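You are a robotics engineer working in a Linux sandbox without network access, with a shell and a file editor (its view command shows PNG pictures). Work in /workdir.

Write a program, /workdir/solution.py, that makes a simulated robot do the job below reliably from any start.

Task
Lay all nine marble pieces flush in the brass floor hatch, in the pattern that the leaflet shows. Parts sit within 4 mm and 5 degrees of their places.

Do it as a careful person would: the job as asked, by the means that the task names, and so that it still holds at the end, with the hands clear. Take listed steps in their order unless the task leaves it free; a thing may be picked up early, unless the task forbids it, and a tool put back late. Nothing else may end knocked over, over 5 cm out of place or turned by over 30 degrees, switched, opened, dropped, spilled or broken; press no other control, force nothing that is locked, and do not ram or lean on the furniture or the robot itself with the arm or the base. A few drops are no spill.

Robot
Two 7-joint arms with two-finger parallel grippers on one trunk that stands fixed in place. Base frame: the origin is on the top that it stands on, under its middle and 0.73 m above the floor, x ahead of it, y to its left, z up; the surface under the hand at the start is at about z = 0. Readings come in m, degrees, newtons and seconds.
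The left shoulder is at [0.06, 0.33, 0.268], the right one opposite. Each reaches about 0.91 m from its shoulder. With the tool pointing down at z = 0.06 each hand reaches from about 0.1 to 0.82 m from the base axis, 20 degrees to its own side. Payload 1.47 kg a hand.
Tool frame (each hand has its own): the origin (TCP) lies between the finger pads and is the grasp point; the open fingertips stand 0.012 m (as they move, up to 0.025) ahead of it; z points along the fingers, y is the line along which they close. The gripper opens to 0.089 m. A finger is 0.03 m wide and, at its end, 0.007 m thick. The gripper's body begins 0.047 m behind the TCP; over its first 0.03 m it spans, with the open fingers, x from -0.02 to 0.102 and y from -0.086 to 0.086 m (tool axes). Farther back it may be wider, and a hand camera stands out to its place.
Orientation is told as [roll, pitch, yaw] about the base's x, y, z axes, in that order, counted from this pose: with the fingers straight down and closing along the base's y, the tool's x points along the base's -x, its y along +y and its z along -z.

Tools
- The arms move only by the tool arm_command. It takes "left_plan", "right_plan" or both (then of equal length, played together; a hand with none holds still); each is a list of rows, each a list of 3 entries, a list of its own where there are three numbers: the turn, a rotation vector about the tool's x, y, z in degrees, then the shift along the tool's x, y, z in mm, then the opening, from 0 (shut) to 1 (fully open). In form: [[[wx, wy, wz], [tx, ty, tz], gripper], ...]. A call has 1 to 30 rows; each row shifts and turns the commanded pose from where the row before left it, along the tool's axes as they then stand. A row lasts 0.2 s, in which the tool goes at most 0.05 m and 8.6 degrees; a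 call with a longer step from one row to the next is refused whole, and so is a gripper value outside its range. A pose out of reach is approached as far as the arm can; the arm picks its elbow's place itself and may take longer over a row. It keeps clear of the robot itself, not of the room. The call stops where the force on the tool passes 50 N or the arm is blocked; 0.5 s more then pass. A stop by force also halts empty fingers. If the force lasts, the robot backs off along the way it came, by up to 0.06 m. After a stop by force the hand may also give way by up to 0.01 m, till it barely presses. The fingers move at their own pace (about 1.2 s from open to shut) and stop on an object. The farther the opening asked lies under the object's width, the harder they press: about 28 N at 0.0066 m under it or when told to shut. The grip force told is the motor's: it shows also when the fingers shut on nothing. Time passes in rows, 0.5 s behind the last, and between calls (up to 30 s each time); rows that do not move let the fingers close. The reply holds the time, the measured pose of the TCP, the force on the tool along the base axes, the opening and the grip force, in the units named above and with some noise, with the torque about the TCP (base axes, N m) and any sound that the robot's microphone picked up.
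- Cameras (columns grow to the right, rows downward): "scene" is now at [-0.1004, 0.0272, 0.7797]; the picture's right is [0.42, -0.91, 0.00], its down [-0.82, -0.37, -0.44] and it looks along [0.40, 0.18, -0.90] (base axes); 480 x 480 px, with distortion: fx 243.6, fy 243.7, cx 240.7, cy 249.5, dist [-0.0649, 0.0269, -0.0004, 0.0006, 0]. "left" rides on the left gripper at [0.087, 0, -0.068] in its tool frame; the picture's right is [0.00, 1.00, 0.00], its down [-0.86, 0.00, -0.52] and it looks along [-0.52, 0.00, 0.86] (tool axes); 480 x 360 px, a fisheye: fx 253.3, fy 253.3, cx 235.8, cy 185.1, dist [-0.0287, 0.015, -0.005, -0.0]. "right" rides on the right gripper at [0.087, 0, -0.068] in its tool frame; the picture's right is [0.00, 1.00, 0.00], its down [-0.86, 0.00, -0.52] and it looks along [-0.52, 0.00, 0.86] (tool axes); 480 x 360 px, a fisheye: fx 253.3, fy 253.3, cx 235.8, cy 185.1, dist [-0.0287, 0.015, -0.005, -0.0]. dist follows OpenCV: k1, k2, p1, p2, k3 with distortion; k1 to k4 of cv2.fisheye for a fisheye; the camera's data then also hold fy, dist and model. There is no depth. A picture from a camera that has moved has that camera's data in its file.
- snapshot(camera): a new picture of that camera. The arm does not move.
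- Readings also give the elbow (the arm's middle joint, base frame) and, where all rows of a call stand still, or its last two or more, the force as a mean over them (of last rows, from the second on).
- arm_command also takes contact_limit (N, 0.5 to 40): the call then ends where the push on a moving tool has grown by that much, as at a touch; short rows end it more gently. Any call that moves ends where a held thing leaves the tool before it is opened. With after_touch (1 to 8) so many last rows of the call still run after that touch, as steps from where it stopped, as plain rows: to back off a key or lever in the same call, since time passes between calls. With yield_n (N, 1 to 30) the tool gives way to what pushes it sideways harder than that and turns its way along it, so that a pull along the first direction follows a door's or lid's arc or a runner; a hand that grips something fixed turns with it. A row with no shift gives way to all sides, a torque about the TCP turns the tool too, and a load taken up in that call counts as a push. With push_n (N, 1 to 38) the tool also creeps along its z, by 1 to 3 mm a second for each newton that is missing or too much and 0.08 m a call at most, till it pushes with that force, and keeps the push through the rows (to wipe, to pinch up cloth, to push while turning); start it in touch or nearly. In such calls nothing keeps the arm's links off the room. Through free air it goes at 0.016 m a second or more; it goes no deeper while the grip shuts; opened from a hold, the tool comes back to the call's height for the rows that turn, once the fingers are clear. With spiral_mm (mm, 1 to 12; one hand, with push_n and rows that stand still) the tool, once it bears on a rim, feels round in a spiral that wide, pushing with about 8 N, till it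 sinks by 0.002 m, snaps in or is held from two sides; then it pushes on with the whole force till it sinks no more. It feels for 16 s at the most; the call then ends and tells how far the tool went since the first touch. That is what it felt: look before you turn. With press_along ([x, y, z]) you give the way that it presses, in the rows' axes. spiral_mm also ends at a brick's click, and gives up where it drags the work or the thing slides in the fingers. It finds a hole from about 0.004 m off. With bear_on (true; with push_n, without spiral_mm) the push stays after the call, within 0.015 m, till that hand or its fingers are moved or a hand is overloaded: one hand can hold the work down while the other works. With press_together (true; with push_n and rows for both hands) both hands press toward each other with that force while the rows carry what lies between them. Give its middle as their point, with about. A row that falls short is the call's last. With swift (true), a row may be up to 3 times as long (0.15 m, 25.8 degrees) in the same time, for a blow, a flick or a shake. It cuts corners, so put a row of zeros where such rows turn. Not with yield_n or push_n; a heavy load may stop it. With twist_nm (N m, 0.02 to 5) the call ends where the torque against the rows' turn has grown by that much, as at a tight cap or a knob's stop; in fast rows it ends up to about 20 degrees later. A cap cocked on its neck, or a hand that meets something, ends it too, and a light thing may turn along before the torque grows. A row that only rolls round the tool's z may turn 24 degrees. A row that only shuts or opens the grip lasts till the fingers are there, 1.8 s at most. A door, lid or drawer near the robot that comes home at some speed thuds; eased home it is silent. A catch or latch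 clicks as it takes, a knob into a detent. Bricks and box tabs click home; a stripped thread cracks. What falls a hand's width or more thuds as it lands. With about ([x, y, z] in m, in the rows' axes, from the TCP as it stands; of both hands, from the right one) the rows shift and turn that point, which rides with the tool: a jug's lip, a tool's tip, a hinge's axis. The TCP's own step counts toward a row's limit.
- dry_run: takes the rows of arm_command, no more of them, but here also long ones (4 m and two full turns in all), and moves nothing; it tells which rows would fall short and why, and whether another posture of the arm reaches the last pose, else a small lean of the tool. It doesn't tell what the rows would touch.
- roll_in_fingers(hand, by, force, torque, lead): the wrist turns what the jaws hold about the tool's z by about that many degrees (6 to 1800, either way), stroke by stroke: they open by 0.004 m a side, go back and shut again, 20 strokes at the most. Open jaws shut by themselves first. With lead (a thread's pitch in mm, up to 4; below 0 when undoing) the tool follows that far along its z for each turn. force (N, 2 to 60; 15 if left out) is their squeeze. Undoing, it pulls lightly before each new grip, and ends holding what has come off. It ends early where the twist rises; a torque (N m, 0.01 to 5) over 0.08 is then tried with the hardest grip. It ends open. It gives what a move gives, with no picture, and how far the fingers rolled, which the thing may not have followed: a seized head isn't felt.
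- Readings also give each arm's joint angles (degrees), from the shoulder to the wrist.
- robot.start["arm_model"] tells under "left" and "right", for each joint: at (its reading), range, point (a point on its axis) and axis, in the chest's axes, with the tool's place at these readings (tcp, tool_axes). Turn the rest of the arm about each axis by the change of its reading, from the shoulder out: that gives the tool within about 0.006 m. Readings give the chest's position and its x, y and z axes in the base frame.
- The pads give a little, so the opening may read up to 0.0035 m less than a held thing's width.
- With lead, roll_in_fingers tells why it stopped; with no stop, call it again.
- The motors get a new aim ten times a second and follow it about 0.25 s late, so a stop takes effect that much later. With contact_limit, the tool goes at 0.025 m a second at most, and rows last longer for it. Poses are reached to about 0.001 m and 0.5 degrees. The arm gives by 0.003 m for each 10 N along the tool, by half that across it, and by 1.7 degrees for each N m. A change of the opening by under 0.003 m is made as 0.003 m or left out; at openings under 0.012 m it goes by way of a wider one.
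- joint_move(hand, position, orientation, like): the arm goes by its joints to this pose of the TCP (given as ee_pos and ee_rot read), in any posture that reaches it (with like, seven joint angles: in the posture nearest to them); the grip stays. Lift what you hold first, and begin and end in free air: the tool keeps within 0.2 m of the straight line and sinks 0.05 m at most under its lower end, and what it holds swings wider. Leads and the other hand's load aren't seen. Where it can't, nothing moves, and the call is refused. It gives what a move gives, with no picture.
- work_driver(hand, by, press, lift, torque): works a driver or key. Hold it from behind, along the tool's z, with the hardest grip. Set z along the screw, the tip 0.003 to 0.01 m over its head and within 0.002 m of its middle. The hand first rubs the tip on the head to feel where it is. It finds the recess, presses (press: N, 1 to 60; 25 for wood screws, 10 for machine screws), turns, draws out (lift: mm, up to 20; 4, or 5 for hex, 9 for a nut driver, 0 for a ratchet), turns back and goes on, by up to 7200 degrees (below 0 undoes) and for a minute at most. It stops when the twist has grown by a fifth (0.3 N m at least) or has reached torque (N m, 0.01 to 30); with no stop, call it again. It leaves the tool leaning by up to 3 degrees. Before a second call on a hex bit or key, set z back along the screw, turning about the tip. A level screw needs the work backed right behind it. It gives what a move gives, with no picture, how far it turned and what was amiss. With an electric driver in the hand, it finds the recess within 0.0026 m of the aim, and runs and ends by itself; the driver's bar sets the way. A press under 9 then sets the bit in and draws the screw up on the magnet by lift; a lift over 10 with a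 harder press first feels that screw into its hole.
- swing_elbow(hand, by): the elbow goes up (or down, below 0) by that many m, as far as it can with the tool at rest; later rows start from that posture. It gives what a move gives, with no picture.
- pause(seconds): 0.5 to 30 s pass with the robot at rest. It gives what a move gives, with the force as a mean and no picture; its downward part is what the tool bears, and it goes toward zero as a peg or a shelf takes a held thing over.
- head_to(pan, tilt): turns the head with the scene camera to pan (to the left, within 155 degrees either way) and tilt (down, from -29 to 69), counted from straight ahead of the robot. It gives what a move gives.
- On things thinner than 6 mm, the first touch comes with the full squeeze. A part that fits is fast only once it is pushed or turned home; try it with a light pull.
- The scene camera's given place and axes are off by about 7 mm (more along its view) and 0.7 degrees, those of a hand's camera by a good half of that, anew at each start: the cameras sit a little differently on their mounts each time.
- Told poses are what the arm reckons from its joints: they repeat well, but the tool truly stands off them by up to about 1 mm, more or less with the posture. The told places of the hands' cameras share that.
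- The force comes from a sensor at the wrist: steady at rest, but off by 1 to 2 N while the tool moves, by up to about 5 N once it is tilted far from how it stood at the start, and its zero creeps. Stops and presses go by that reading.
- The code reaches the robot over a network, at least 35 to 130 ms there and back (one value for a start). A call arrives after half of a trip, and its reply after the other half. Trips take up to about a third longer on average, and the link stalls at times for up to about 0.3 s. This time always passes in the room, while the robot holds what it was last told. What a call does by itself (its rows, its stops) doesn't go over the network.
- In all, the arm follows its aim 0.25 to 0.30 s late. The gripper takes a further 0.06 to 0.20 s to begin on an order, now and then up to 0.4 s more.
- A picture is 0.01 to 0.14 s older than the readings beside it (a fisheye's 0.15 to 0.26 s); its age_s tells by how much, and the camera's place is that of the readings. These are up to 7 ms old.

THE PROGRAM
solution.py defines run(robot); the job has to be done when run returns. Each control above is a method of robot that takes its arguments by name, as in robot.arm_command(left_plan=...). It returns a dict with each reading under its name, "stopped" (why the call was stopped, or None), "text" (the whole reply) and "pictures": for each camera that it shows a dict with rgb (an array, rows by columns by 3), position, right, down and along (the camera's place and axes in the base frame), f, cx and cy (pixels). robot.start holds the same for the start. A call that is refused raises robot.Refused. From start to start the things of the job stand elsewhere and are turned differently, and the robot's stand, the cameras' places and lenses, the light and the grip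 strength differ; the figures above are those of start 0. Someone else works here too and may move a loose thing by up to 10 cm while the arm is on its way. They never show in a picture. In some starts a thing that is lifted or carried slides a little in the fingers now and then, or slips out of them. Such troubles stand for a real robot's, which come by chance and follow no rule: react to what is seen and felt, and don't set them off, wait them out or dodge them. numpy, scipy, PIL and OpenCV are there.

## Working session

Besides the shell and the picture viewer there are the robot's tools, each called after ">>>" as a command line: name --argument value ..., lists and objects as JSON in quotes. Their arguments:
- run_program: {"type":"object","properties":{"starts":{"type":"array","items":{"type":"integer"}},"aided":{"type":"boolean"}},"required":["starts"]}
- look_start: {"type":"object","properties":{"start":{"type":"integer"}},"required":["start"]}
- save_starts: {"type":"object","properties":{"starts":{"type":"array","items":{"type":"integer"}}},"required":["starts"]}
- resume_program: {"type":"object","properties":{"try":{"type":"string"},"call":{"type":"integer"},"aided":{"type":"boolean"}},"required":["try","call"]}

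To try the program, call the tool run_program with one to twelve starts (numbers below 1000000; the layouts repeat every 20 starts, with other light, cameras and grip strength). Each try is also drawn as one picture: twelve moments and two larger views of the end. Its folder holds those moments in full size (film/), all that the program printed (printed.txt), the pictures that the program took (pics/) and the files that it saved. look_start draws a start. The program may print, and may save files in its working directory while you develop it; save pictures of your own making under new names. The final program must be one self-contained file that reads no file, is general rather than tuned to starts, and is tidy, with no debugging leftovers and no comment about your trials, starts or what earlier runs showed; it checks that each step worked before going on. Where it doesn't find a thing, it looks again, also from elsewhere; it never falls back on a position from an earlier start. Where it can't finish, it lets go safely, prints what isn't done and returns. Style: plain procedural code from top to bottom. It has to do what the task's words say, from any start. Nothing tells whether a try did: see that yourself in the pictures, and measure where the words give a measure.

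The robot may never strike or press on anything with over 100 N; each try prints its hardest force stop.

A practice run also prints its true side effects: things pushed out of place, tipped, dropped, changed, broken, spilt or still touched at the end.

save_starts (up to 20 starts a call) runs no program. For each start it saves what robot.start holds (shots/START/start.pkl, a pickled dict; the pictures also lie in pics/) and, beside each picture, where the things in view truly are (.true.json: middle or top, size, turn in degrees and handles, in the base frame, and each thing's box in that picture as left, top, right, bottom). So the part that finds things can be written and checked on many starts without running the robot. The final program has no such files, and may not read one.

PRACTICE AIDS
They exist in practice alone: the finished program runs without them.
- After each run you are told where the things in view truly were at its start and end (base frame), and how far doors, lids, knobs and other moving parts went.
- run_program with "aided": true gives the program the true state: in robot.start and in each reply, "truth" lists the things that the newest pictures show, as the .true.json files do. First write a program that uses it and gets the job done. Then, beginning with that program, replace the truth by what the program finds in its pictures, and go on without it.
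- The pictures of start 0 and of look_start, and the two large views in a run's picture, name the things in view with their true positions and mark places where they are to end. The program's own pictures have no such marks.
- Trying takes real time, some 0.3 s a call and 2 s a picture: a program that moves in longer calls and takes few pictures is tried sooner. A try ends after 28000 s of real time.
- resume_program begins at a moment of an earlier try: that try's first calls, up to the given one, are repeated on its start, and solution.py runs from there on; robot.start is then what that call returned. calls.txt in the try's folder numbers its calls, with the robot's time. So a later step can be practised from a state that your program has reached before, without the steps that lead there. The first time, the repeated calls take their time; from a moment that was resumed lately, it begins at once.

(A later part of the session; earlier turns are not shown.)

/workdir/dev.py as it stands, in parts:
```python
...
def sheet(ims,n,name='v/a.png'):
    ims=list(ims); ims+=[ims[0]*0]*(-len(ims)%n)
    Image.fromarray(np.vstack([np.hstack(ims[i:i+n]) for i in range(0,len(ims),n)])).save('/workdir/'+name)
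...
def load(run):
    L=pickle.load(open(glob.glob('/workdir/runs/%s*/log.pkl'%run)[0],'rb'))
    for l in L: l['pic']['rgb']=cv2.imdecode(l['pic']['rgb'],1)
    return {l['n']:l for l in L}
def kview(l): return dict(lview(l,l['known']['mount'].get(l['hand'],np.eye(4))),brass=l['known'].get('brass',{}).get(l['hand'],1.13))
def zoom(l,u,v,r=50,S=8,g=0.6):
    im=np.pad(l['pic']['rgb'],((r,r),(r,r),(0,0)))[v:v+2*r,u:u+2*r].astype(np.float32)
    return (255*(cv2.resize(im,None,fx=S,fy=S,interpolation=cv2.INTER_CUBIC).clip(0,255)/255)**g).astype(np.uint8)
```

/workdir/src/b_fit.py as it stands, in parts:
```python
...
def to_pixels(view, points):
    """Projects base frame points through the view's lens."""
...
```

```bash
cd /workdir && sed -n 251,500p src/f_handle.py; cat src/g_job.py; cat e10.py e8.py hooks.py
```

```text
    The first look is from further up and in, where the piece hides none of the hatch's walls.
    Gives the piece's pose in the tool frame, or None where it can't be laid as it is held.
    """
    for attempt in range(6):
        tool = in_hatch(target) @ inverse(held)
        hover = raised(tool, THICK + 4 * MM)
        way = mismatch(hover, tool_pose(hand))
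        if tilt_of(tool) > 8:
            return None
        if attempt > 0 and way < (2 + attempt) * MM:
            return held
        close = attempt > 0 and way < 40 * MM
        if close:
            arrived = move(robot, hand, [raised(hover, 5 * MM), hover], 4 * MM, settle=1, contact_limit=4)
        else:
            overview = raised(in_hatch(inward(target, 12 * MM)) @ inverse(held), 2 * THICK + 4 * MM)
            arrived = travel(robot, hand, overview, CARRY_HEIGHT, apply(held, corners(kind)), [tool])
        if not arrived or not holding(hand, kind):
            return None
        view = look(robot, hand)
        held = sight_held(view, kind, held)
        if held is None:
            return None
        hatch_seen = follow_hatch(cover(view, apply(view["tool"] @ held, corners(kind))), (1.2 if close else 3) * MM)
        if not hatch_seen and not close:
            return None
    return None


def seat(robot, hand, kind, goal):
    """Lowers the held piece to the goal, giving way to what pushes it sideways. Tells whether it got there."""
    move(robot, hand, [raised_to(goal, tool_pose(hand)[2, 3] - MM)], settle=3)
    free = wrench(hand)
    creep(robot, hand, [goal])
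    aim, felt, stalls = goal.copy(), np.zeros(6), 0
    for push in range(12):
        x, y, z = tool_pose(hand)[:3, 3]
        aim = pose(yaw=2 * felt[5]) @ aim
        aim[:3, 3] = x + 0.25 * MM * felt[0], y + 0.25 * MM * felt[1], max(goal[2, 3], z - (2.2 + 0.15 * push) * MM)
        move(robot, hand, [aim], 1.5 * MM, settle=3)
        felt, height = wrench(hand) - free, tool_pose(hand)[2, 3]
        sideways, tipping = np.linalg.norm(felt[:2]), np.linalg.norm(felt[3:5])
        stalls = stalls + 1 if height > z - 0.2 * MM else 0
        if not holding(hand, kind) or tipping > 0.27 or felt[2] > 13:
            return False
        if height < goal[2, 3] + 1.2 * MM and felt[2] < 3.5 and sideways < 2.5 and tipping < 0.12:
            return True
        if stalls == 3:
            break
    return False


def fingertip(T, heading, height):
    """The tool's pose with its shut fingertips over a pose in the hatch's frame, that high over the rim."""
    x, y, _ = in_hatch(T)[:3, 3]
    return upright(x, y, RIM_TOP + height + fingertip_reach(0.0), heading)


def press_home(robot, hand, place):
    """Presses on a place with shut fingers. Tells whether a piece lies there level with the rim."""
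    flush = fingertip(inward(PLACES[place][2], 2 * MM), heading_of(tool_pose(hand)), 0.0)
    set_opening(robot, hand, 0.0)
    creep(robot, hand, [raised(flush, 18 * MM), raised(flush, 8 * MM)], 4, 5 * MM)
    for force in (10, 22):
        creep(robot, hand, [raised(flush, -force * 0.35 * MM)], force)
        proud = tool_pose(hand)[2, 3] - flush[2, 3]
        if proud < 1.5 * MM:
            break
    move(robot, hand, [raised(flush, max(proud, 0.0) + 12 * MM)])
    return abs(proud) < 1.8 * MM


def snug(robot, hand, place):
    """Pushes a piece in the hatch out against the rim or the border, wherever the fingertips fit beside it.

    Tells whether it got there.
    """
    _, kind, T = PLACES[place]
    for face in PUSH_ENDS[kind]:
        ways = []
        for turn, half in ((90, 7 * MM), (-90, 7 * MM), (0, 15 * MM), (180, 15 * MM)):
            heading = yaw_of(in_hatch(T @ face)) + turn
            start, end = (fingertip(T @ face @ pose(x=half + gap), heading, -7 * MM) for gap in (12 * MM, 0.0))
            if room_by_pieces(apply(start, SHUT_TIPS), laid_pieces(but=place)) > 2 * MM:
                ways.append((awkwardness(hand, end) + 5 * mismatch(start, tool_pose(hand)), start, end))
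        cost, start, end = min(ways, key=lambda way: way[0], default=(np.inf, None, None))
        if cost == np.inf:
            continue
        known["opening"][hand] = 0.0
        over = raised(start, 19 * MM)
        if not travel(robot, hand, over, over[2, 3], onward=[start]):
            continue
        if creep(robot, hand, [start], 4, 3 * MM):
            for _ in range(3):
                if creep(robot, hand, [end], 6) or apart(tool_pose(hand), end) < 2 * MM:
                    break
        short = np.linalg.norm((tool_pose(hand) - end)[:3, 3])
        move(robot, hand, [pose(*(0.25 * (start - end)[:3, 3])) @ raised(tool_pose(hand), by) for by in (0.0, 19 * MM)])
        if short > 4 * MM:
            return False
    return True


def make_flush(robot, hand, place):
    """Presses the piece under the hand home and pushes it outward; where both work, its place counts as filled."""
    move(robot, hand, [raised_to(tool_pose(hand), RIM_TOP + THICK + 30 * MM)])
    if press_home(robot, hand, place) and snug(robot, hand, place):
        known["laid"].append(place)


def lay(robot, hand, kind, held, place):
    """Brings the held piece into its place and lets go of it there, or else somewhere safe."""
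    step, _, T = PLACES[place]
    entry = inward(T, ENTRY_MARGIN[step])
    spin = min(spins(kind), key=lambda S: trouble(hand, in_hatch(entry @ S) @ inverse(held)))
    tips = box([-15 * MM, 15 * MM], [-WIDTH[kind] / 2, WIDTH[kind] / 2], [fingertip_reach(WIDTH[kind])])
    for x, y in MM * np.array([(0, 0), (0, 0), (1.5, 0), (-1.5, 0), (0, 1.5), (0, -1.5)]):
        target = entry @ pose(x, y) @ spin
        seen = align(robot, hand, kind, held, target)
        if seen is None:
            break
        held = seen
        tool = in_hatch(target) @ inverse(held)
        lift = RIM_TOP + 1.5 * MM - apply(tool, tips)[:, 2].min()
        if lift > THICK - 3 * MM:
            break
        if seat(robot, hand, kind, raised(tool, lift)):
            let_go(robot, hand, kind)
        if not holding(hand, kind):
            break
        move(robot, hand, [raised_to(tool_pose(hand), tool[2, 3] + THICK + 8 * MM)], 5 * MM)
    if holding(hand, kind):
        known["failed"].append((hand, in_hatch(T @ spin) @ inverse(held)))
        set_aside(robot, hand, kind, held)
        for other in known["laid"]:
            snug(robot, hand, other)
    elif apart(tool_pose(hand) @ held, in_hatch(T)) < 10 * MM:
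        make_flush(robot, hand, place)


# ---------------------------------------------------------------- pieces that went astray

def lies_at(kind, T, place):
    """Whether a loose piece lies in a place, or is about to drop into it."""
    _, wanted, goal = PLACES[place]
    turn = min(abs(wrap(yaw_of(in_hatch(goal @ S)) - yaw_of(T))) for S in spins(wanted))
    return kind == wanted and apart(T, in_hatch(goal)) < 9 * MM and turn < 10 and T[2, 3] < RIM_TOP + 3 * MM


def hover_over(robot, kind, T):
    """Brings shut fingertips over a piece's middle. Gives the hand and the tool's pose at the touch, or None twice."""
    x, y, z = upper_face(kind, T)[:3, 3]
    ways = [(hand, upright(x, y, z + fingertip_reach(0.0), yaw_of(T) + turn)) for hand in SIDE for turn in (0, 180)]
    hand, tool = min(ways, key=lambda way: trouble(*way) + 0.3 * (way[0] != known["busy"]))
    if awkwardness(hand, tool) == np.inf:
        return None, None
    take_turn(robot, hand)
    known["opening"][hand] = 0.0
    arrived = travel(robot, hand, raised(tool, 25 * MM), 0.1, onward=[tool])
    known["failed"].append((hand, tool))
    return (hand, tool) if arrived else (None, None)


def press_on(robot, kind, T, place):
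    """Makes a piece flush that lies in or just over its place."""
    hand, _ = hover_over(robot, kind, T)
    if hand is not None:
        make_flush(robot, hand, place)


def touch(robot, kind, T):
    """Sets shut fingertips on a piece. Gives the hand, or None where it doesn't get there or feels nothing."""
    hand, tool = hover_over(robot, kind, T)
    if hand is None:
        known["doubted"].append((kind, T))
    elif creep(robot, hand, [raised(tool, -10 * MM if stands(T) else -5 * MM)], 3, 2 * MM):
        known["doubted"] += [(kind, T)] * 2
        move(robot, hand, [raised(tool, 25 * MM)])
    else:
        return hand
    return None


def waist_of(kind):
    return at_height(along_outline(OUTLINE[kind], 8 * MM)[0], -5 * MM)


def best_drag(kind, T, others):
    """The shortest free way to where a piece leaves room for the fingers, other than those already tried."""
    waist = waist_of(kind)

    def gain(shift):
        moved = pose(*shift) @ T
        fingers = max(room_for_fingers(kind, moved, grasp_pose(kind, turn, offset), others) - 0.05 * abs(offset)
                      for turn in turns_of(kind)[:2] for offset in OFFSETS[kind])
        way = min(room_by_pieces(apply(pose(*(shift * share)) @ T, waist), others) for share in (0.3, 0.6, 1))
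        leaflet = room_by_leaflet(apply(moved, waist)) - 20 * MM
        tried = sum(apart(T, start) < 20 * MM and unit(shift) @ unit(past) > 0.5 for start, past in known["dragged"])
        return min(fingers, 5 * MM) + 3 * min(way, leaflet, 0.0) - 0.08 * np.linalg.norm(shift) - 15 * MM * tried

    headings = np.append(yaw_of(T) + np.arange(0, 360, 22.5), yaw_of(known["hatch"]) + np.arange(0, 360, 90))
    shifts = [length * MM * pose(yaw=heading)[:2, 0] for length in (8, 16, 24, 35, 50, 70) for heading in headings]
    return max(shifts, key=gain)


def drag_clear(robot, index):
    """Drags a piece that leaves no room for the fingers by its top."""
    shift = best_drag(*known["loose"][index], others_than(index))
    kind, T = known["loose"].pop(index)
    hand = touch(robot, kind, T)
    if hand is not None:
        known["dragged"].append((T, shift))
        pressed = raised(tool_pose(hand), -2 * MM)
        move(robot, hand, [pressed], settle=1)
        move(robot, hand, [pose(*(1.25 * shift)) @ pressed], 3 * MM, contact_limit=15)
        move(robot, hand, [raised(tool_pose(hand), 30 * MM)])


def topple(robot, index, way=None):
    """Pushes a piece that stands on its side over by its upper edge, that way or toward where it has more room."""
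    others = others_than(index)
    kind, T = known["loose"].pop(index)

    def room(side):
        points = np.vstack([apply(T, waist_of(kind)) + by * side for by in (15 * MM, 35 * MM)])
        return min(room_by_pieces(points, others), room_by_leaflet(points))

    way = max((T[:3, 2], -T[:3, 2]), key=room) if way is None else way
    hand = touch(robot, kind, T)
    if hand is not None:
        over = raised(tool_pose(hand), 6 * MM)
        behind = pose(*(-22 * MM * way)) @ over
        if creep(robot, hand, [over, behind], 4, 4 * MM):
            creep(robot, hand, [raised(behind, -10 * MM)])
            creep(robot, hand, [pose(*(32 * MM * way)) @ raised(tool_pose(hand), MM)], 6)
        move(robot, hand, [raised(tool_pose(hand), 30 * MM)])


def turn_over(robot, hand):
    """Leans the held diamond so far that it falls on its side when let go, and then pushes it on over."""
    index = len(known["loose"])
    set_aside(robot, hand, "diamond", inverse(grasp_pose("diamond", 0)), lean=68)
    if len(known["loose"]) > index and tilt_of(known["loose"][index][1]) > 60:
        leaning = known["loose"][index][1]
        standing = level_pose(leaning, leaning[2, 3] - 2 * MM) @ pose(x=5 * MM, pitch=90)
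        known["loose"][index] = ("diamond", standing)
        move(robot, hand, [raised(tool_pose(hand), 50 * MM)])
        topple(robot, index, standing[:3, 2])


# ---------------------------------------------------------------- the job

MOST_TRIES = 45


def get_ready(robot):
    """Finds the hatch, sets up both hand cameras and looks for the pieces. Tells whether the hatch was found."""
    for hand in ("left", "right", "left"):
        park(robot, hand)
    if not spot_hatch(robot):
        return False
    for hand in ("right", "left"):
        for _ in range(3):
            if calibrate(robot, hand):
                break
            park(robot, hand)
            spot_hatch(robot)
        survey(robot, hand)
    return True


def empty_places():
    return [place for place in range(len(PLACES)) if place not in known["laid"]]


def carry_out(robot, index, hand, grasp, place):
    kind, T = known["loose"][index]
    take_turn(robot, hand)
    tool, known["opening"][hand] = gripped_as(T) @ grasp, opening_for(kind, T, grasp)
    first, *onward = [viewpoint(hand, tool, number) for number in range(3)] + [tool]
    if not travel(robot, hand, first, 0.11, onward=onward):
        known["failed"].append((hand, tool))
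        park(robot, hand)
        return
    held = pick(robot, hand, index, grasp)
    if held is None:
        known["failed"].append((hand, tool))
    elif place is None:
        set_aside(robot, hand, kind, held)
    else:
        lay(robot, hand, kind, held, place)


def advance(robot):
    """One try at the leaflet's earliest unfinished step. Pieces that lie in the hatch's way come first."""
    step, kind, _ = PLACES[empty_places()[0]]
    places = [place for place in empty_places() if PLACES[place][0] == step]
    if missing(kind) > 0:
        search(robot, kind)
    astray = [i for i, (k, T) in enumerate(known["loose"]) if gap_between(footprint(k, T), hatch_footprint()) < -3 * MM]
    wanted = astray or [i for i, (k, _) in enumerate(known["loose"]) if k == kind]
    for index in wanted:
        if stands(known["loose"][index][1]):
            topple(robot, index)
            return
    for index, place in itertools.product(astray, empty_places()):
        if lies_at(*known["loose"][index], place) and known["pressed"].count(place) < 2:
            known["pressed"].append(place)
            press_on(robot, *known["loose"].pop(index), place)
            return
    plan = best_plan(wanted, places)
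    if plan is not None:
        carry_out(robot, *plan)
    elif wanted:
        drag_clear(robot, wanted[0])


def inspect(robot):
    """Looks at the hatch from three sides. A place counts as filled if its colour is right in all the views.

    Where the views disagree, the place is felt with the fingertips.
    """
    hand = known["busy"]
    x, y, _ = known["hatch"][:3, 3]
    views = look_from(robot, hand, [upright(x, y, 0.13, SIDE[hand] * heading) for heading in (0, 90, 150)])
    follows = any(follow_hatch(view) for view in views[::-1])
    for place, (kind, T) in list(zip(known["laid"], laid_pieces())):
        votes = sum(has_colour(view, kind, T) for view in views)
        if votes < 3:
            known["laid"].remove(place)
            if votes > 0 or not follows:
                press_on(robot, kind, T, place)


def withdraw(robot, hand):
    """Sets down what the hand may still hold, and parks it."""
    width = reading(hand, "gripper_width")
    if width > known["opening"][hand] + 6 * MM:
        creep(robot, hand, [raised(tool_pose(hand), 25 * MM - tool_pose(hand)[2, 3])], 3, 3 * MM)
        set_opening(robot, hand, width + JAW_PLAY)
    park(robot, hand)


def run(robot):
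    known.update(reading=robot.start, busy="left", hatch=None, leaflet=None, boards={},
                 loose=[], laid=[], doubted=[], failed=[], pressed=[], dragged=[],
                 opening={hand: FULL_OPENING for hand in SIDE}, mount={hand: np.eye(4) for hand in SIDE},
                 brass={hand: BRASS_REDNESS for hand in SIDE})
    try:
        for _ in range(MOST_TRIES if get_ready(robot) else 0):
            advance(robot)
            if not empty_places():
                inspect(robot)
            if not empty_places():
                break
    except robot.Refused as refusal:
        print("The robot refused a call:", refusal)
    for hand in (known["busy"], OTHER[known["busy"]]):
        withdraw(robot, hand)
    if known["hatch"] is None:
        print("Not done: the hatch or the leaflet was not found, and no piece is laid.")
    elif empty_places():
        print("Not done: these pieces are not laid:", ", ".join(PLACES[place][1] for place in empty_places()))
    else:
        print("All nine pieces are laid.")


# ---- experiment: turns the diamond over again and again
def run(robot):
    known.update(reading=robot.start, busy="left", hatch=None, leaflet=None, boards={},
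                 loose=[], laid=[], doubted=[], failed=[], pressed=[], dragged=[],
                 opening={hand: FULL_OPENING for hand in SIDE}, mount={hand: np.eye(4) for hand in SIDE},
                 brass={hand: BRASS_REDNESS for hand in SIDE})
    get_ready(robot)
    done = 0
    for _ in range(8):
        if missing("diamond"):
            search(robot, "diamond")
        wanted = [i for i, (k, _) in enumerate(known["loose"]) if k == "diamond"]
        if not wanted:
            break
        if stands(known["loose"][wanted[0]][1]):
            topple(robot, wanted[0]); continue
        plan = best_plan(wanted, [8])
        if plan is None: break
        index, hand, grasp, place = plan
        kind, T = known["loose"][index]
        take_turn(robot, hand)
        tool, known["opening"][hand] = gripped_as(T) @ grasp, opening_for(kind, T, grasp)
        if not travel(robot, hand, viewpoint(hand, tool, 0), 0.11): break
        held = pick(robot, hand, index, grasp)
        if held is None: continue
        move(robot, hand, [raised_to(tool_pose(hand), CARRY_HEIGHT)], settle=1)
        if not holding(hand, kind): continue
        def heldlook(): return look(robot, hand)
        sight_held(heldlook(), kind, held)
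        done += 1
        if done == 4:
            set_aside(robot, hand, kind, held); break
        turn_over(robot, hand)
        known["failed"] = []
    for hand in (known["busy"], OTHER[known["busy"]]):
        withdraw(robot, hand)


def run(robot):
    known["reading"] = robot.start
    for _ in range(14):
        advance(robot)
        if not empty_places():
            inspect(robot)
        if not empty_places():
            break
    for hand in (known["busy"], OTHER[known["busy"]]):
        withdraw(robot, hand)


# ---- development recorder
import pickle as _pk, time as _tm, traceback as _tb, sys as _sys
_LOG=[]; _N=[0]; _TRUTH=[None]
_KIND={'amber border strip':'strip','white marble tile':'white','black marble tile':'black','amber diamond':'diamond','floor hatch':'hatch','leaflet':'leaflet'}
def _d(T):
    if isinstance(T,np.ndarray) and T.shape==(4,4):
        if T[2,2]<0: T=T@DOWN
        e=Rotation.from_matrix(T[:3,:3]).as_euler('xyz',degrees=True)
        return '[%.1f %.1f %.1f|y%.1f r%.1f p%.1f]'%(*(T[:3,3]*1000),e[2],e[0],e[1])
    if isinstance(T,dict): return 'view%s'%T.get('n','') if 'image' in T else '{'+', '.join('%s:%s'%(k,_d(v)) for k,v in T.items())+'}'
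    if isinstance(T,(list,tuple)): return '('+', '.join(_d(x) for x in T)+')'
    if isinstance(T,(float,np.floating)): return '%.4g'%T
    if isinstance(T,np.ndarray): return str(np.round(T,4).tolist()) if T.size<4 else 'arr'
    if hasattr(T,'Refused'): return ''
    return str(T)
class _Rob:
    def __init__(s,r): s.r=r; s.start=r.start; s.Refused=r.Refused
    def __getattr__(s,name):
        def f(**kw):
            out=getattr(s.r,name)(**kw); _N[0]+=1
            if name=='snapshot':
                h=kw['camera']
                _LOG.append(dict(n=_N[0],hand=h,tag=_sys._getframe(2).f_code.co_name,pic=out['pictures'][h],truth=out.get('truth'),r={k:v for k,v in known['reading'].items() if k not in('pictures','text','truth')},
                    known=_pk.loads(_pk.dumps({k:v for k,v in known.items() if k!='reading'}))))
                if out.get('truth'):
                    now={}
                    for t in out['truth']:
                        if t['name'] in _KIND: now[(_KIND[t['name']],tuple(t['centre']),t['yaw'],t['tilt'])]=1
                    if _TRUTH[0] is None: _TRUTH[0]={}
                    new=[k for k in now if k not in _TRUTH[0]]; _TRUTH[0].update(now)
                    if new: print('   #%d TRUTH'%_N[0],new)
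            elif name=='dry_run':
                if 'fall short' in out['text']: print('   #%d dry'%_N[0],out['text'][:200])
            elif name in('arm_command','joint_move'):
                h=kw.get('hand') or ('left' if 'left_plan' in kw else 'right')
                if out['stopped'] or 'sound' in out['text'] or 'heard' in out['text'] or 'fall short' in out['text'] or 'fell short' in out['text']:
                    print('   #%d'%_N[0],name,h,out[h+'_ee_pos'],'w',out[h+'_gripper_width'],'F',out[h+'_wrist_force'],(out['stopped'] or '')[:110],[l for l in out['text'].split('\n') if 'sound' in l or 'heard' in l or 'short' in l])
            return out
        return f
def _watch(name,after=None):
    g=globals()[name]
    def f(*a,**k):
        r=g(*a,**k)
        print('#%d'%_N[0],name,_d([x for x in a if not isinstance(x,_Rob)]),'->',_d(r),after() if after else '')
        return r
    globals()[name]=f
_make=make_view
def make_view(*a,**k):
    return dict(_make(*a,**k),n=_N[0])
for _n,_a in _WATCH: 
    if _n in globals(): _watch(_n,_a)
_run=run
def run(robot):
    t=_tm.time()
    try: _run(_Rob(robot))
    except Exception: print(_tb.format_exc())
    print('END calls',_N[0],'real',round(_tm.time()-t),'laid',known['laid'])
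    for l in _LOG: l['pic']=dict(l['pic'],rgb=cv2.imencode('.png',l['pic']['rgb'])[1])
    _pk.dump(_LOG,open('log.pkl','wb'))
    print(' '*3000)
```

```bash
cd /workdir && cat q p tv; W=220 ./q 029 119 80 100 | grep -v ' dry' | head -40; ls runs | tail -5; cat dev.py
```

```text
#!/bin/bash
# q RUN START fromcall tocall
W=${W:-230} /workdir/p $1 $2 | awk -v a=$3 -v b=$4 '{ if (match($0,/#[0-9]+/)) { n=substr($0,RSTART+1,RLENGTH-1)+0 } if (n>=a && n<=b) print }'
#!/bin/bash
# p RUN START [from] [to]
grep -v '^ *$' /workdir/runs/$1_start$2/printed.txt | sed -e 's/stopped in row [0-9]* (\(left\|right\) hand): //' -e 's/the force on the tool changed by as much as was asked.*/TOUCH/' -e 's/ r-\?0.0 p-\?0.0//g' | cut -c1-${W:-190} | sed -n "${3:-1},${4:-\$}p"
#!/bin/bash
# tv RUN START : compact view of the diamond handling
W=250 /workdir/p $1 $2 | grep -E "TRUTH|force on|set_aside|topple|touch|pick |dry|left the|turn_over|upside" | sed -e "s/('[a-ce-z][a-z]*', ([^)]*), [^)]*),\? \?//g" | awk '/ dry /{n++; next} /TRUTH \[\]/{next} {if(n) print "   (" n " dry fails)"; n=0; print}' | cut -c1-${W:-140}
   #94 arm_command left [0.2546, -0.0231, 0.0359] w 0.0264 F [-0.2, -1.1, 0.9] the force on the tool passed its limit at 88 N (the readings are from after the  []
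#94 creep (left, ([254.7 -22.0 30.9|y90.5 r0.5 p68.0]), 2.5, 0.004) -> False [-45.0 -188.7 13.9|y90.4 r0.0 p67.1] w0.0264[-0.2, -1.1, 0.9]
#97 set_aside (left, diamond, [0.0 0.0 23.9|y0.0]) -> None ((diamond, [254.6 -45.1 26.6|y90.1 r0.0 p67.1]))
027_start160
027_start168
028_start114
029_start114
029_start119
import pickle,glob,time,json
from PIL import Image
for f in sorted(glob.glob('/workdir/src/[a-z]_*.py')): exec(compile(open(f).read(),f,'exec'))
DOWN=np.diag([-1.,1,-1,1])
def tool_of(r,h):
    a=r[h+'_ee_rot']; return pose(*r[h+'_ee_pos'],yaw=a[2],pitch=a[1],roll=a[0])@DOWN
def lview(l,mount=np.eye(4)):
    h=l['hand']
    if h=='scene': return make_view(l['pic'])
    return make_view(l['pic'],mount,tool_of(l['r'],h),l['r'][h+'_gripper_width'])
def draw(view,items,S=3,crop=None,mask=True):
    im=cv2.resize(view['image'],None,fx=S,fy=S,interpolation=cv2.INTER_CUBIC).clip(0,255).astype(np.uint8)
    if mask:
        c,_=cv2.findContours(cv2.resize(view['clear'],None,fx=S,fy=S,interpolation=cv2.INTER_NEAREST),cv2.RETR_LIST,cv2.CHAIN_APPROX_NONE); cv2.drawContours(im,c,-1,(0,160,255),1)
    for edges,T in items:
        e=trace(view,edges,T,3)[3]
        for u in to_pixels(view,apply(T,e[:,0])): cv2.circle(im,tuple(np.round(((u+0.5)*S-0.5)*8).astype(int)),8,(0,255,0),-1,cv2.LINE_AA,3)
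    if crop:
        u=(to_pixels(view,items[0][1][:3,3])*S).astype(int); im=np.pad(im,((crop,crop),(crop,crop),(0,0))); u=np.clip(u,0,[im.shape[1]-2*crop,im.shape[0]-2*crop]); im=im[u[1]:u[1]+2*crop,u[0]:u[0]+2*crop]
    return im
def sheet(ims,n,name='v/a.png'):
    ims=list(ims); ims+=[ims[0]*0]*(-len(ims)%n)
    Image.fromarray(np.vstack([np.hstack(ims[i:i+n]) for i in range(0,len(ims),n)])).save('/workdir/'+name)
def desc(T):
    e=Rotation.from_matrix(T[:3,:3]).as_euler('xyz',degrees=True)
    return '[%.2f %.2f %.2f] yaw %.2f roll %.2f pitch %.2f'%(*(T[:3,3]*1000),e[2],e[0],e[1])
KIND={'amber border strip':'strip','white marble tile':'white','black marble tile':'black','amber diamond':'diamond'}
def load(run):
    L=pickle.load(open(glob.glob('/workdir/runs/%s*/log.pkl'%run)[0],'rb'))
    for l in L: l['pic']['rgb']=cv2.imdecode(l['pic']['rgb'],1)
    return {l['n']:l for l in L}
def kview(l): return dict(lview(l,l['known']['mount'].get(l['hand'],np.eye(4))),brass=l['known'].get('brass',{}).get(l['hand'],1.13))
def zoom(l,u,v,r=50,S=8,g=0.6):
    im=np.pad(l['pic']['rgb'],((r,r),(r,r),(0,0)))[v:v+2*r,u:u+2*r].astype(np.float32)
    return (255*(cv2.resize(im,None,fx=S,fy=S,interpolation=cv2.INTER_CUBIC).clip(0,255)/255)**g).astype(np.uint8)
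```

```bash
cd /workdir && W=260 ./q 029 119 60 100 | head -60; sed -n 90,97p runs/029_start119/calls.txt | cut -c1-300
```

```text
#61 note_pieces ((view55, view58, view61)) -> None ((black, [241.3 -145.8 15.0|y-113.0]), (black, [339.5 -141.2 14.3|y-72.7]), (white, [207.0 29.4 15.8|y38.5 r6.7 p1.5]), (white, [401.5 5.4 17.6|y-44.1]), (diamond, [292.2 18.7 16.5|y5.0]), (strip, [199.3 325.6
#61 best_plan ((4), (8)) -> (4, left, [0.0 0.0 23.9|y90.0], 8) 
#64 sight_piece ((view64), 4) -> True ([293.3 19.2 18.3|y5.1], 0.8548)
#66 sight_piece ((view64, view66), 4) -> True ([293.0 19.4 17.1|y5.2], 0.8265)
#68 sight_piece ((view64, view66, view68), 4) -> True ([293.1 19.4 16.7|y5.2], 0.8489)
#69 creep (left, ([293.1 19.4 61.9|y95.2], [293.1 19.4 39.9|y95.2])) -> True [-6.7 -146.8 18.0|y95.6 r-0.1 p-0.2] w0.0368[0.0, -0.4, 0.0]
#71 pick (left, 4, [0.0 0.0 23.9|y90.0]) -> [-0.6 -0.0 23.9|y90.0 r0.3 p0.0] 
   #73 TRUTH [('diamond', (0.293, 0.02, 0.054), -85.0, 0)]
#73 sight_held (view73, diamond, [-0.6 -0.0 23.9|y90.0 r0.3 p0.0]) -> [-1.4 -0.6 24.5|y90.1 r-1.6 p0.0] 
   #74 dry left hand would fall short: row 2, 3, 4, 5 (row 2: the arm would meet the robot's body; short by 0.014 m and 6.0 degrees; no clear posture reaches the last pose from here; it does with the tool turned
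   #75 dry left hand would fall short: row 4, 5, 6, 7 (row 4: joint 4 at its end (1 is at the shoulder); short by 0.004 m and 2.0 degrees; no clear posture reaches the last pose from here; it does with the tool 
   #76 dry left hand would fall short: row 3, 4, 5, 6, 7 (row 3: joint 4 at its end (1 is at the shoulder); short by 0.009 m and 4.0 degrees; no clear posture reaches the last pose from here; it does with the to
   #77 dry left hand would fall short: row 5, 6, 7, 8, 9 (row 5: joint 4 at its end (1 is at the shoulder); short by 0.005 m and 2.0 degrees; no clear posture reaches the last pose from here; it does with the to
   #78 dry left hand would fall short: row 6, 7, 8, 9, 10 (row 6: the arm would meet the robot's body; short by 0.015 m and 6.0 degrees; no clear posture reaches the last pose from here; it does with the tool tu
   #79 dry left hand would fall short: row 8, 9, 10, 11, 12 (row 8: the arm would meet the robot's body; short by 0.01 m and 5.0 degrees; no clear posture reaches the last pose from here; it does with the tool t
   #80 dry left hand would fall short: row 2, 3, 4, 5 (row 2: joint 4 at its end (1 is at the shoulder); short by 0.008 m and 3.0 degrees; no clear posture reaches the last pose from here; it does with the tool 
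   #81 dry left hand would fall short: row 4, 5, 6, 7 (row 4: joint 4 at its end (1 is at the shoulder); short by 0.013 m and 6.0 degrees; no clear posture reaches the last pose from here; it does with the tool 
   #82 dry left hand would fall short: row 3, 4, 5, 6, 7 (row 3: joint 2, 4 at its end (1 is at the shoulder); short by 0.008 m and 3.0 degrees; no clear posture reaches the last pose from here; it does with the
   #83 dry left hand would fall short: row 5, 6, 7, 8, 9 (row 5: joint 2, 4 at its end (1 is at the shoulder); short by 0.006 m and 3.0 degrees; no clear posture reaches the last pose from here; it does with the
   #84 dry left hand would fall short: row 7, 8, 9, 10 (row 7: the arm would meet the robot's body; short by 0.066 m and 0.0 degrees; no clear posture reaches the last pose from here; it does with the tool turne
   #85 dry left hand would fall short: row 9, 10, 11, 12 (row 9: the arm would meet the robot's body; short by 0.068 m and 0.0 degrees; no clear posture reaches the last pose from here; it does with the tool tur
   #86 dry left hand would fall short: row 2, 3, 4, 5 (row 2: joint 4 at its end (1 is at the shoulder); short by 0.02 m and 6.0 degrees; no clear posture reaches the last pose from here; it does with the tool t
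   #87 dry left hand would fall short: row 5, 6, 7, 8 (row 5: the arm would meet the robot's body; short by 0.033 m and 16.0 degrees; no clear posture reaches the last pose from here; it does with the tool turne
   #88 dry left hand would fall short: row 3, 4, 5, 6, 7 (row 3: joint 4 at its end (1 is at the shoulder); short by 0.018 m and 6.0 degrees; no clear posture reaches the last pose from here; it does with the to
   #89 dry left hand would fall short: row 6, 7, 8, 9, 10 (row 6: joint 2, 4 at its end (1 is at the shoulder); short by 0.007 m and 3.0 degrees; no clear posture reaches the last pose from here; it does with th
   #90 dry left hand would fall short: row 7, 8, 9, 10 (row 7: joint 2, 4 at its end (1 is at the shoulder); short by 0.025 m and 0.0 degrees; no clear posture reaches the last pose from here; it does with the t
   #91 dry left hand would fall short: row 10, 11, 12, 13 (row 10: joint 2, 4 at its end (1 is at the shoulder); short by 0.026 m and 0.0 degrees; no clear posture reaches the last pose from here; it does with t
   #94 arm_command left [0.2546, -0.0231, 0.0359] w 0.0264 F [-0.2, -1.1, 0.9] the force on the tool passed its limit at 88 N (the readings are from after the  []
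#94 creep (left, ([254.7 -22.0 30.9|y90.5 r0.5 p68.0]), 2.5, 0.004) -> False [-45.0 -188.7 13.9|y90.4 r0.0 p67.1] w0.0264[-0.2, -1.1, 0.9]
#97 set_aside (left, diamond, [0.0 0.0 23.9|y0.0]) -> None ((diamond, [254.6 -45.1 26.6|y90.1 r0.0 p67.1]))
90 110.7 s dry_run
91 110.8 s dry_run
92 110.9 s dry_run
93 113.9 s arm_command
94 116.2 s arm_command
95 117.5 s arm_command
96 118.5 s arm_command
97 119.4 s arm_command
```

```bash
cd /workdir && cat > t45.py <<'E'
from dev import *
import sys
ims=[]
for run in ('029_start119','029_start114'):
    L=load(run)
    for n,l in sorted(L.items()):
        tr=[t for t in (l['truth'] or []) if t['name']=='amber diamond']
        if l['hand']=='scene' or not tr: continue
        t=tr[0]
        v=kview(l)
        d=np.linalg.norm(np.array(t['centre'])-v['pose'][:3,3])
        if d>0.165: continue
        u=to_pixels(v,np.array(t['centre'])).astype(int)
        print(run,n,l['tag'],t['centre'],t['yaw'],t['tilt'],round(d,3))
        im=zoom(l,u[0],u[1],40,4,0.8).copy()
        cv2.putText(im,'%d t%d'%(n,t['tilt']),(4,16),0,0.6,(255,255,0),2)
        ims.append(im)
sheet(ims[:20],5)
E
python3 t45.py
```

```text
029_start119 49 calibrate [0.292, 0.019, 0.016] -85.0 0 0.153Traceback (most recent call last):
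  File "/workdir/t45.py", line 15, in <module>
    im=zoom(l,u[0],u[1],40,4,0.8).copy()
       ~~~~^^^^^^^^^^^^^^^^^^^^^^
  File "/workdir/dev.py", line 35, in zoom
    return (255*(cv2.resize(im,None,fx=S,fy=S,interpolation=cv2.INTER_CUBIC).clip(0,255)/255)**g).astype(np.uint8)
                 ~~~~~~~~~~^^^^^^^^^^^^^^^^^^^^^^^^^^^^^^^^^^^^^^^^^^^^^^^^^
cv2.error: OpenCV(4.12.0) /io/opencv/modules/imgproc/src/resize.cpp:4208: error: (-215:Assertion failed) !ssize.empty() in function 'resize'
```

View /workdir/v/a.png

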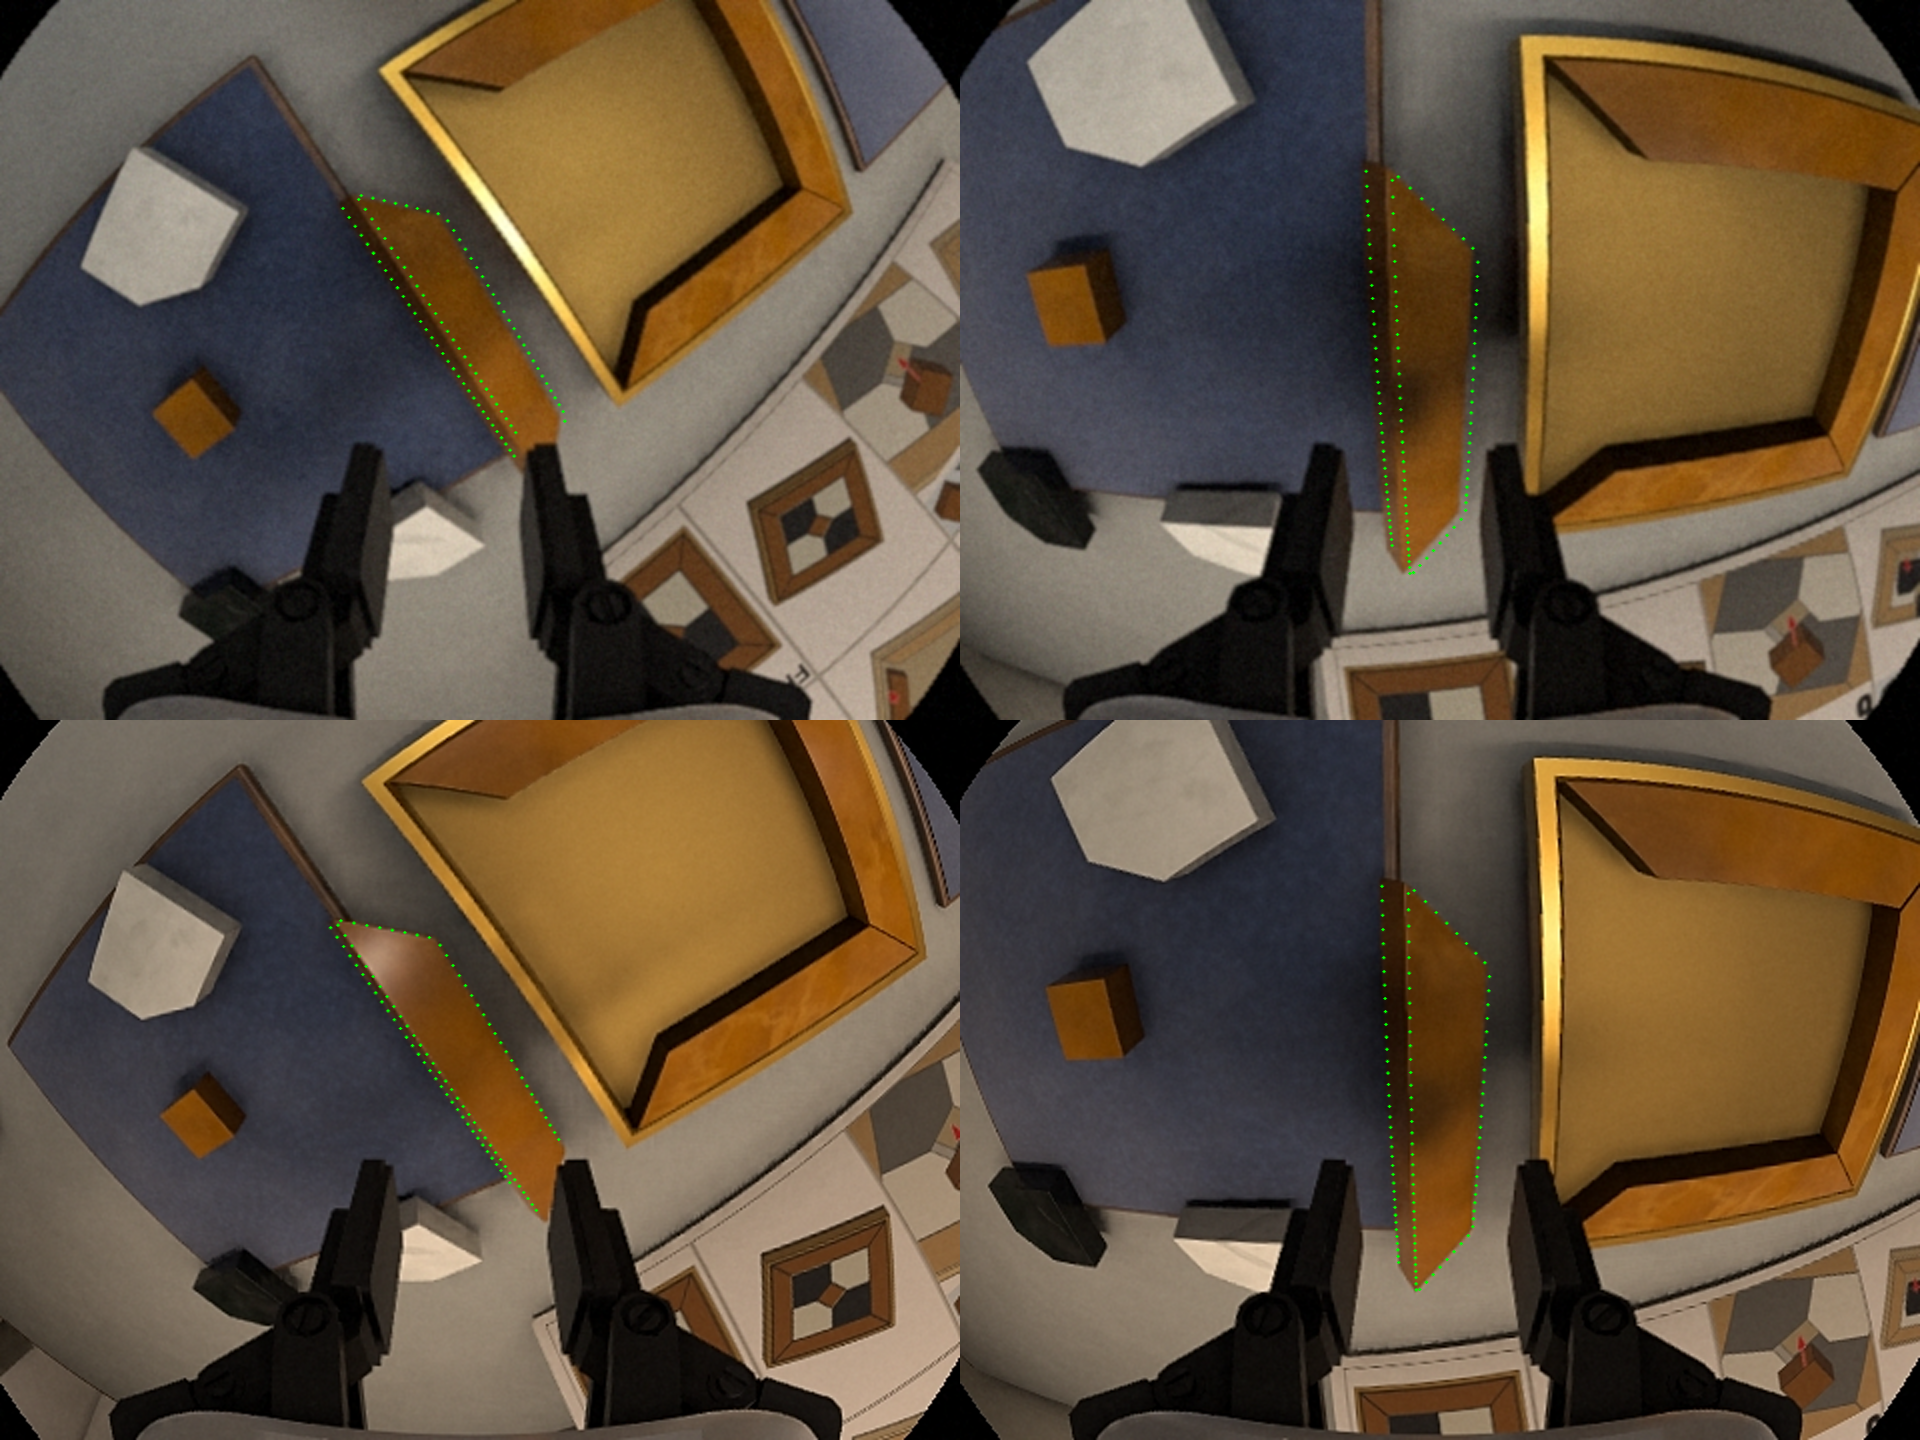

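```bash
cd /workdir && sed -i "s/        if d>0.165: continue/        if d>0.165 or l['tag'] not in ('pick','run','heldlook'): continue/" t45.py && python3 t45.py
```

```text
029_start119 68 pick [0.292, 0.019, 0.016] -85.0 0 0.15
029_start119 73 heldlook [0.293, 0.02, 0.054] -85.0 0 0.12
029_start119 118 pick [0.255, -0.018, 0.016] 90.0 180 0.15
029_start119 123 heldlook [0.255, -0.019, 0.054] 90.0 180 0.118
029_start119 168 pick [0.257, -0.018, 0.016] -91.0 0 0.151
029_start119 173 heldlook [0.258, -0.018, 0.054] -92.0 0 0.119
029_start119 218 pick [0.256, -0.018, 0.016] 90.0 180 0.15
029_start119 223 heldlook [0.257, -0.018, 0.055] 90.0 180 0.118
029_start114 66 pick [0.305, -0.044, 0.016] -97.0 0 0.162
029_start114 71 heldlook [0.305, -0.045, 0.054] -97.0 0 0.131
029_start114 153 heldlook [0.196, 0.213, 0.055] 2.0 180 0.13
029_start114 233 pick [0.194, 0.214, 0.008] 0.0 0 0.161
029_start114 238 heldlook [0.194, 0.215, 0.054] 0.0 0 0.131
029_start114 323 heldlook [0.194, 0.211, 0.054] 0.0 179 0.13
```

View /workdir/v/a.png

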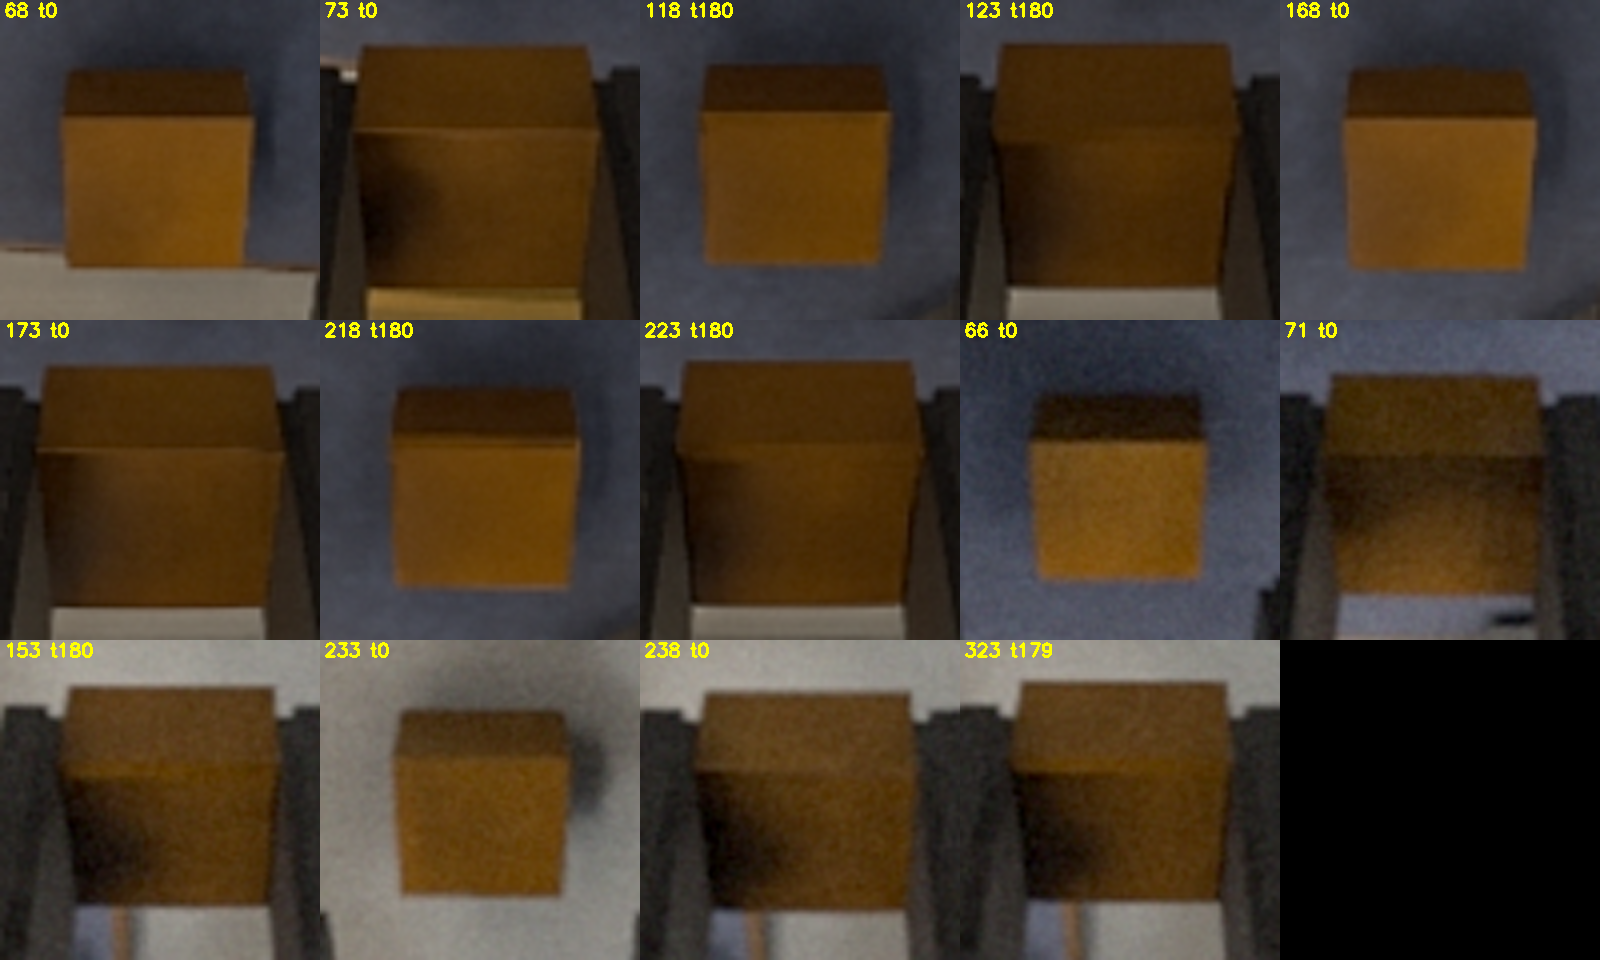

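```bash
cd /workdir && for d in runs/*/printed.txt; do r=$(basename $(dirname $d)); n=$(grep -a -o "('diamond', ([^)]*), [-0-9.]*, [0-9]*)" $d | awk -F', ' '{t=$NF; sub(/\)/,"",t); if (t+0>20) print t}' | sort -n | uniq | tr '\n' ' '); [ -n "$n" ] && echo $r $n; done; W=150 ./tv 027 112 | tail -50
```

```text
022_start76 57 90
023_start76 90
024_start44 29 31 32 33 34 43
027_start112 132 172 174 180
029_start114 179 180
029_start119 180
   #9 TRUTH [('strip', (0.347, 0.4
#70 pick (left, 6, [0.0 0.0 23.9|y0.0]) -> [0.1 0.0 24.6|y0.0 r0.0 p0.5] 
#101 pick (left, 5, [0.0 0.0 23.9|y0.0]) -> [-0.2 0.0 24.7|y0.0] 
#136 pick (left, 5, [0.0 0.0 23.9|y0.0]) -> [0.1 0.0 23.4|y0.0 r0.0 p0.1] 
#166 pick (left, 5, [0.0 0.0 23.9|y0.0]) -> None 
#177 pick (left, 5, [0.0 0.0 23.9|y0.0]) -> [-0.5 0.0 24.7|y0.0 r0.0 p-0.2] 
#211 pick (left, 3, [0.0 0.0 21.9|y0.0]) -> [-0.3 0.0 22.1|y0.0 r0.0 p-0.1] 
#247 pick (left, 2, [0.0 0.0 21.9|y180.0]) -> [0.2 -0.0 22.3|y180.0 r0.0 p0.2] 
#283 pick (left, 1, [0.0 0.0 21.9|y0.0]) -> [0.6 0.0 22.8|y0.0 r0.0 p0.2] 
#320 pick (right, 0, [0.0 0.0 21.9|y0.0]) -> [0.3 0.0 21.5|y0.0 r0.0 p-0.2] 
#346 pick (right, 0, [0.0 0.0 23.9|y0.0]) -> [0.0 0.0 24.3|y0.0 r0.0 p-0.1] 
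   #348 arm_command right [0.3226, 0.07, 0.078] w 0.0141 F [0.1, -0.3, 0.5] the held thing left the tool; the commanded pose is now the measured one [
   #351 TRUTH [('diamond', (0.308, 0.075, 0.015), -173.0, 132)]
#363 pick (right, 0, [-0.0 -17.6 24.2|y-90.0 r0.0 p45.0]) -> None 
#372 pick (left, 0, [0.0 0.0 23.9|y-90.0]) -> None 
#383 pick (left, 0, [0.0 0.0 23.9|y-90.0]) -> None 
#386 pick (left, 0, [-0.0 -12.4 25.0|y-90.0 r0.0 p30.0]) -> None 
#480 pick (left, 0, [0.0 0.0 23.9|y0.0]) -> None 
#496 pick (right, 0, [0.0 0.0 23.9|y0.0]) -> None 
   #503 arm_command right [0.3206, -0.0183, 0.0381] w 0.0359 F [-0.3, 0.0, 0.7] the force on the tool passed its limit at 69 N (the readings are from 
#506 pick (right, 0, [-12.4 0.0 25.0|y180.0 r0.0 p30.0]) -> None 
   (6 dry fails)
#534 pick (right, 0, [0.0 0.0 23.9|y180.0]) -> [-0.1 0.0 24.0|y180.0 r0.0 p-0.1] 
   #537 TRUTH [('diamond', (0.339, 0.17, 0.051), -57.0, 172)]
   #539 TRUTH [('diamond', (0.337, 0.17, 0.034), -57.0, 174)]
   #552 TRUTH [('diamond', (0.339, 0.171, 0.014), -57.0, 180)]
```

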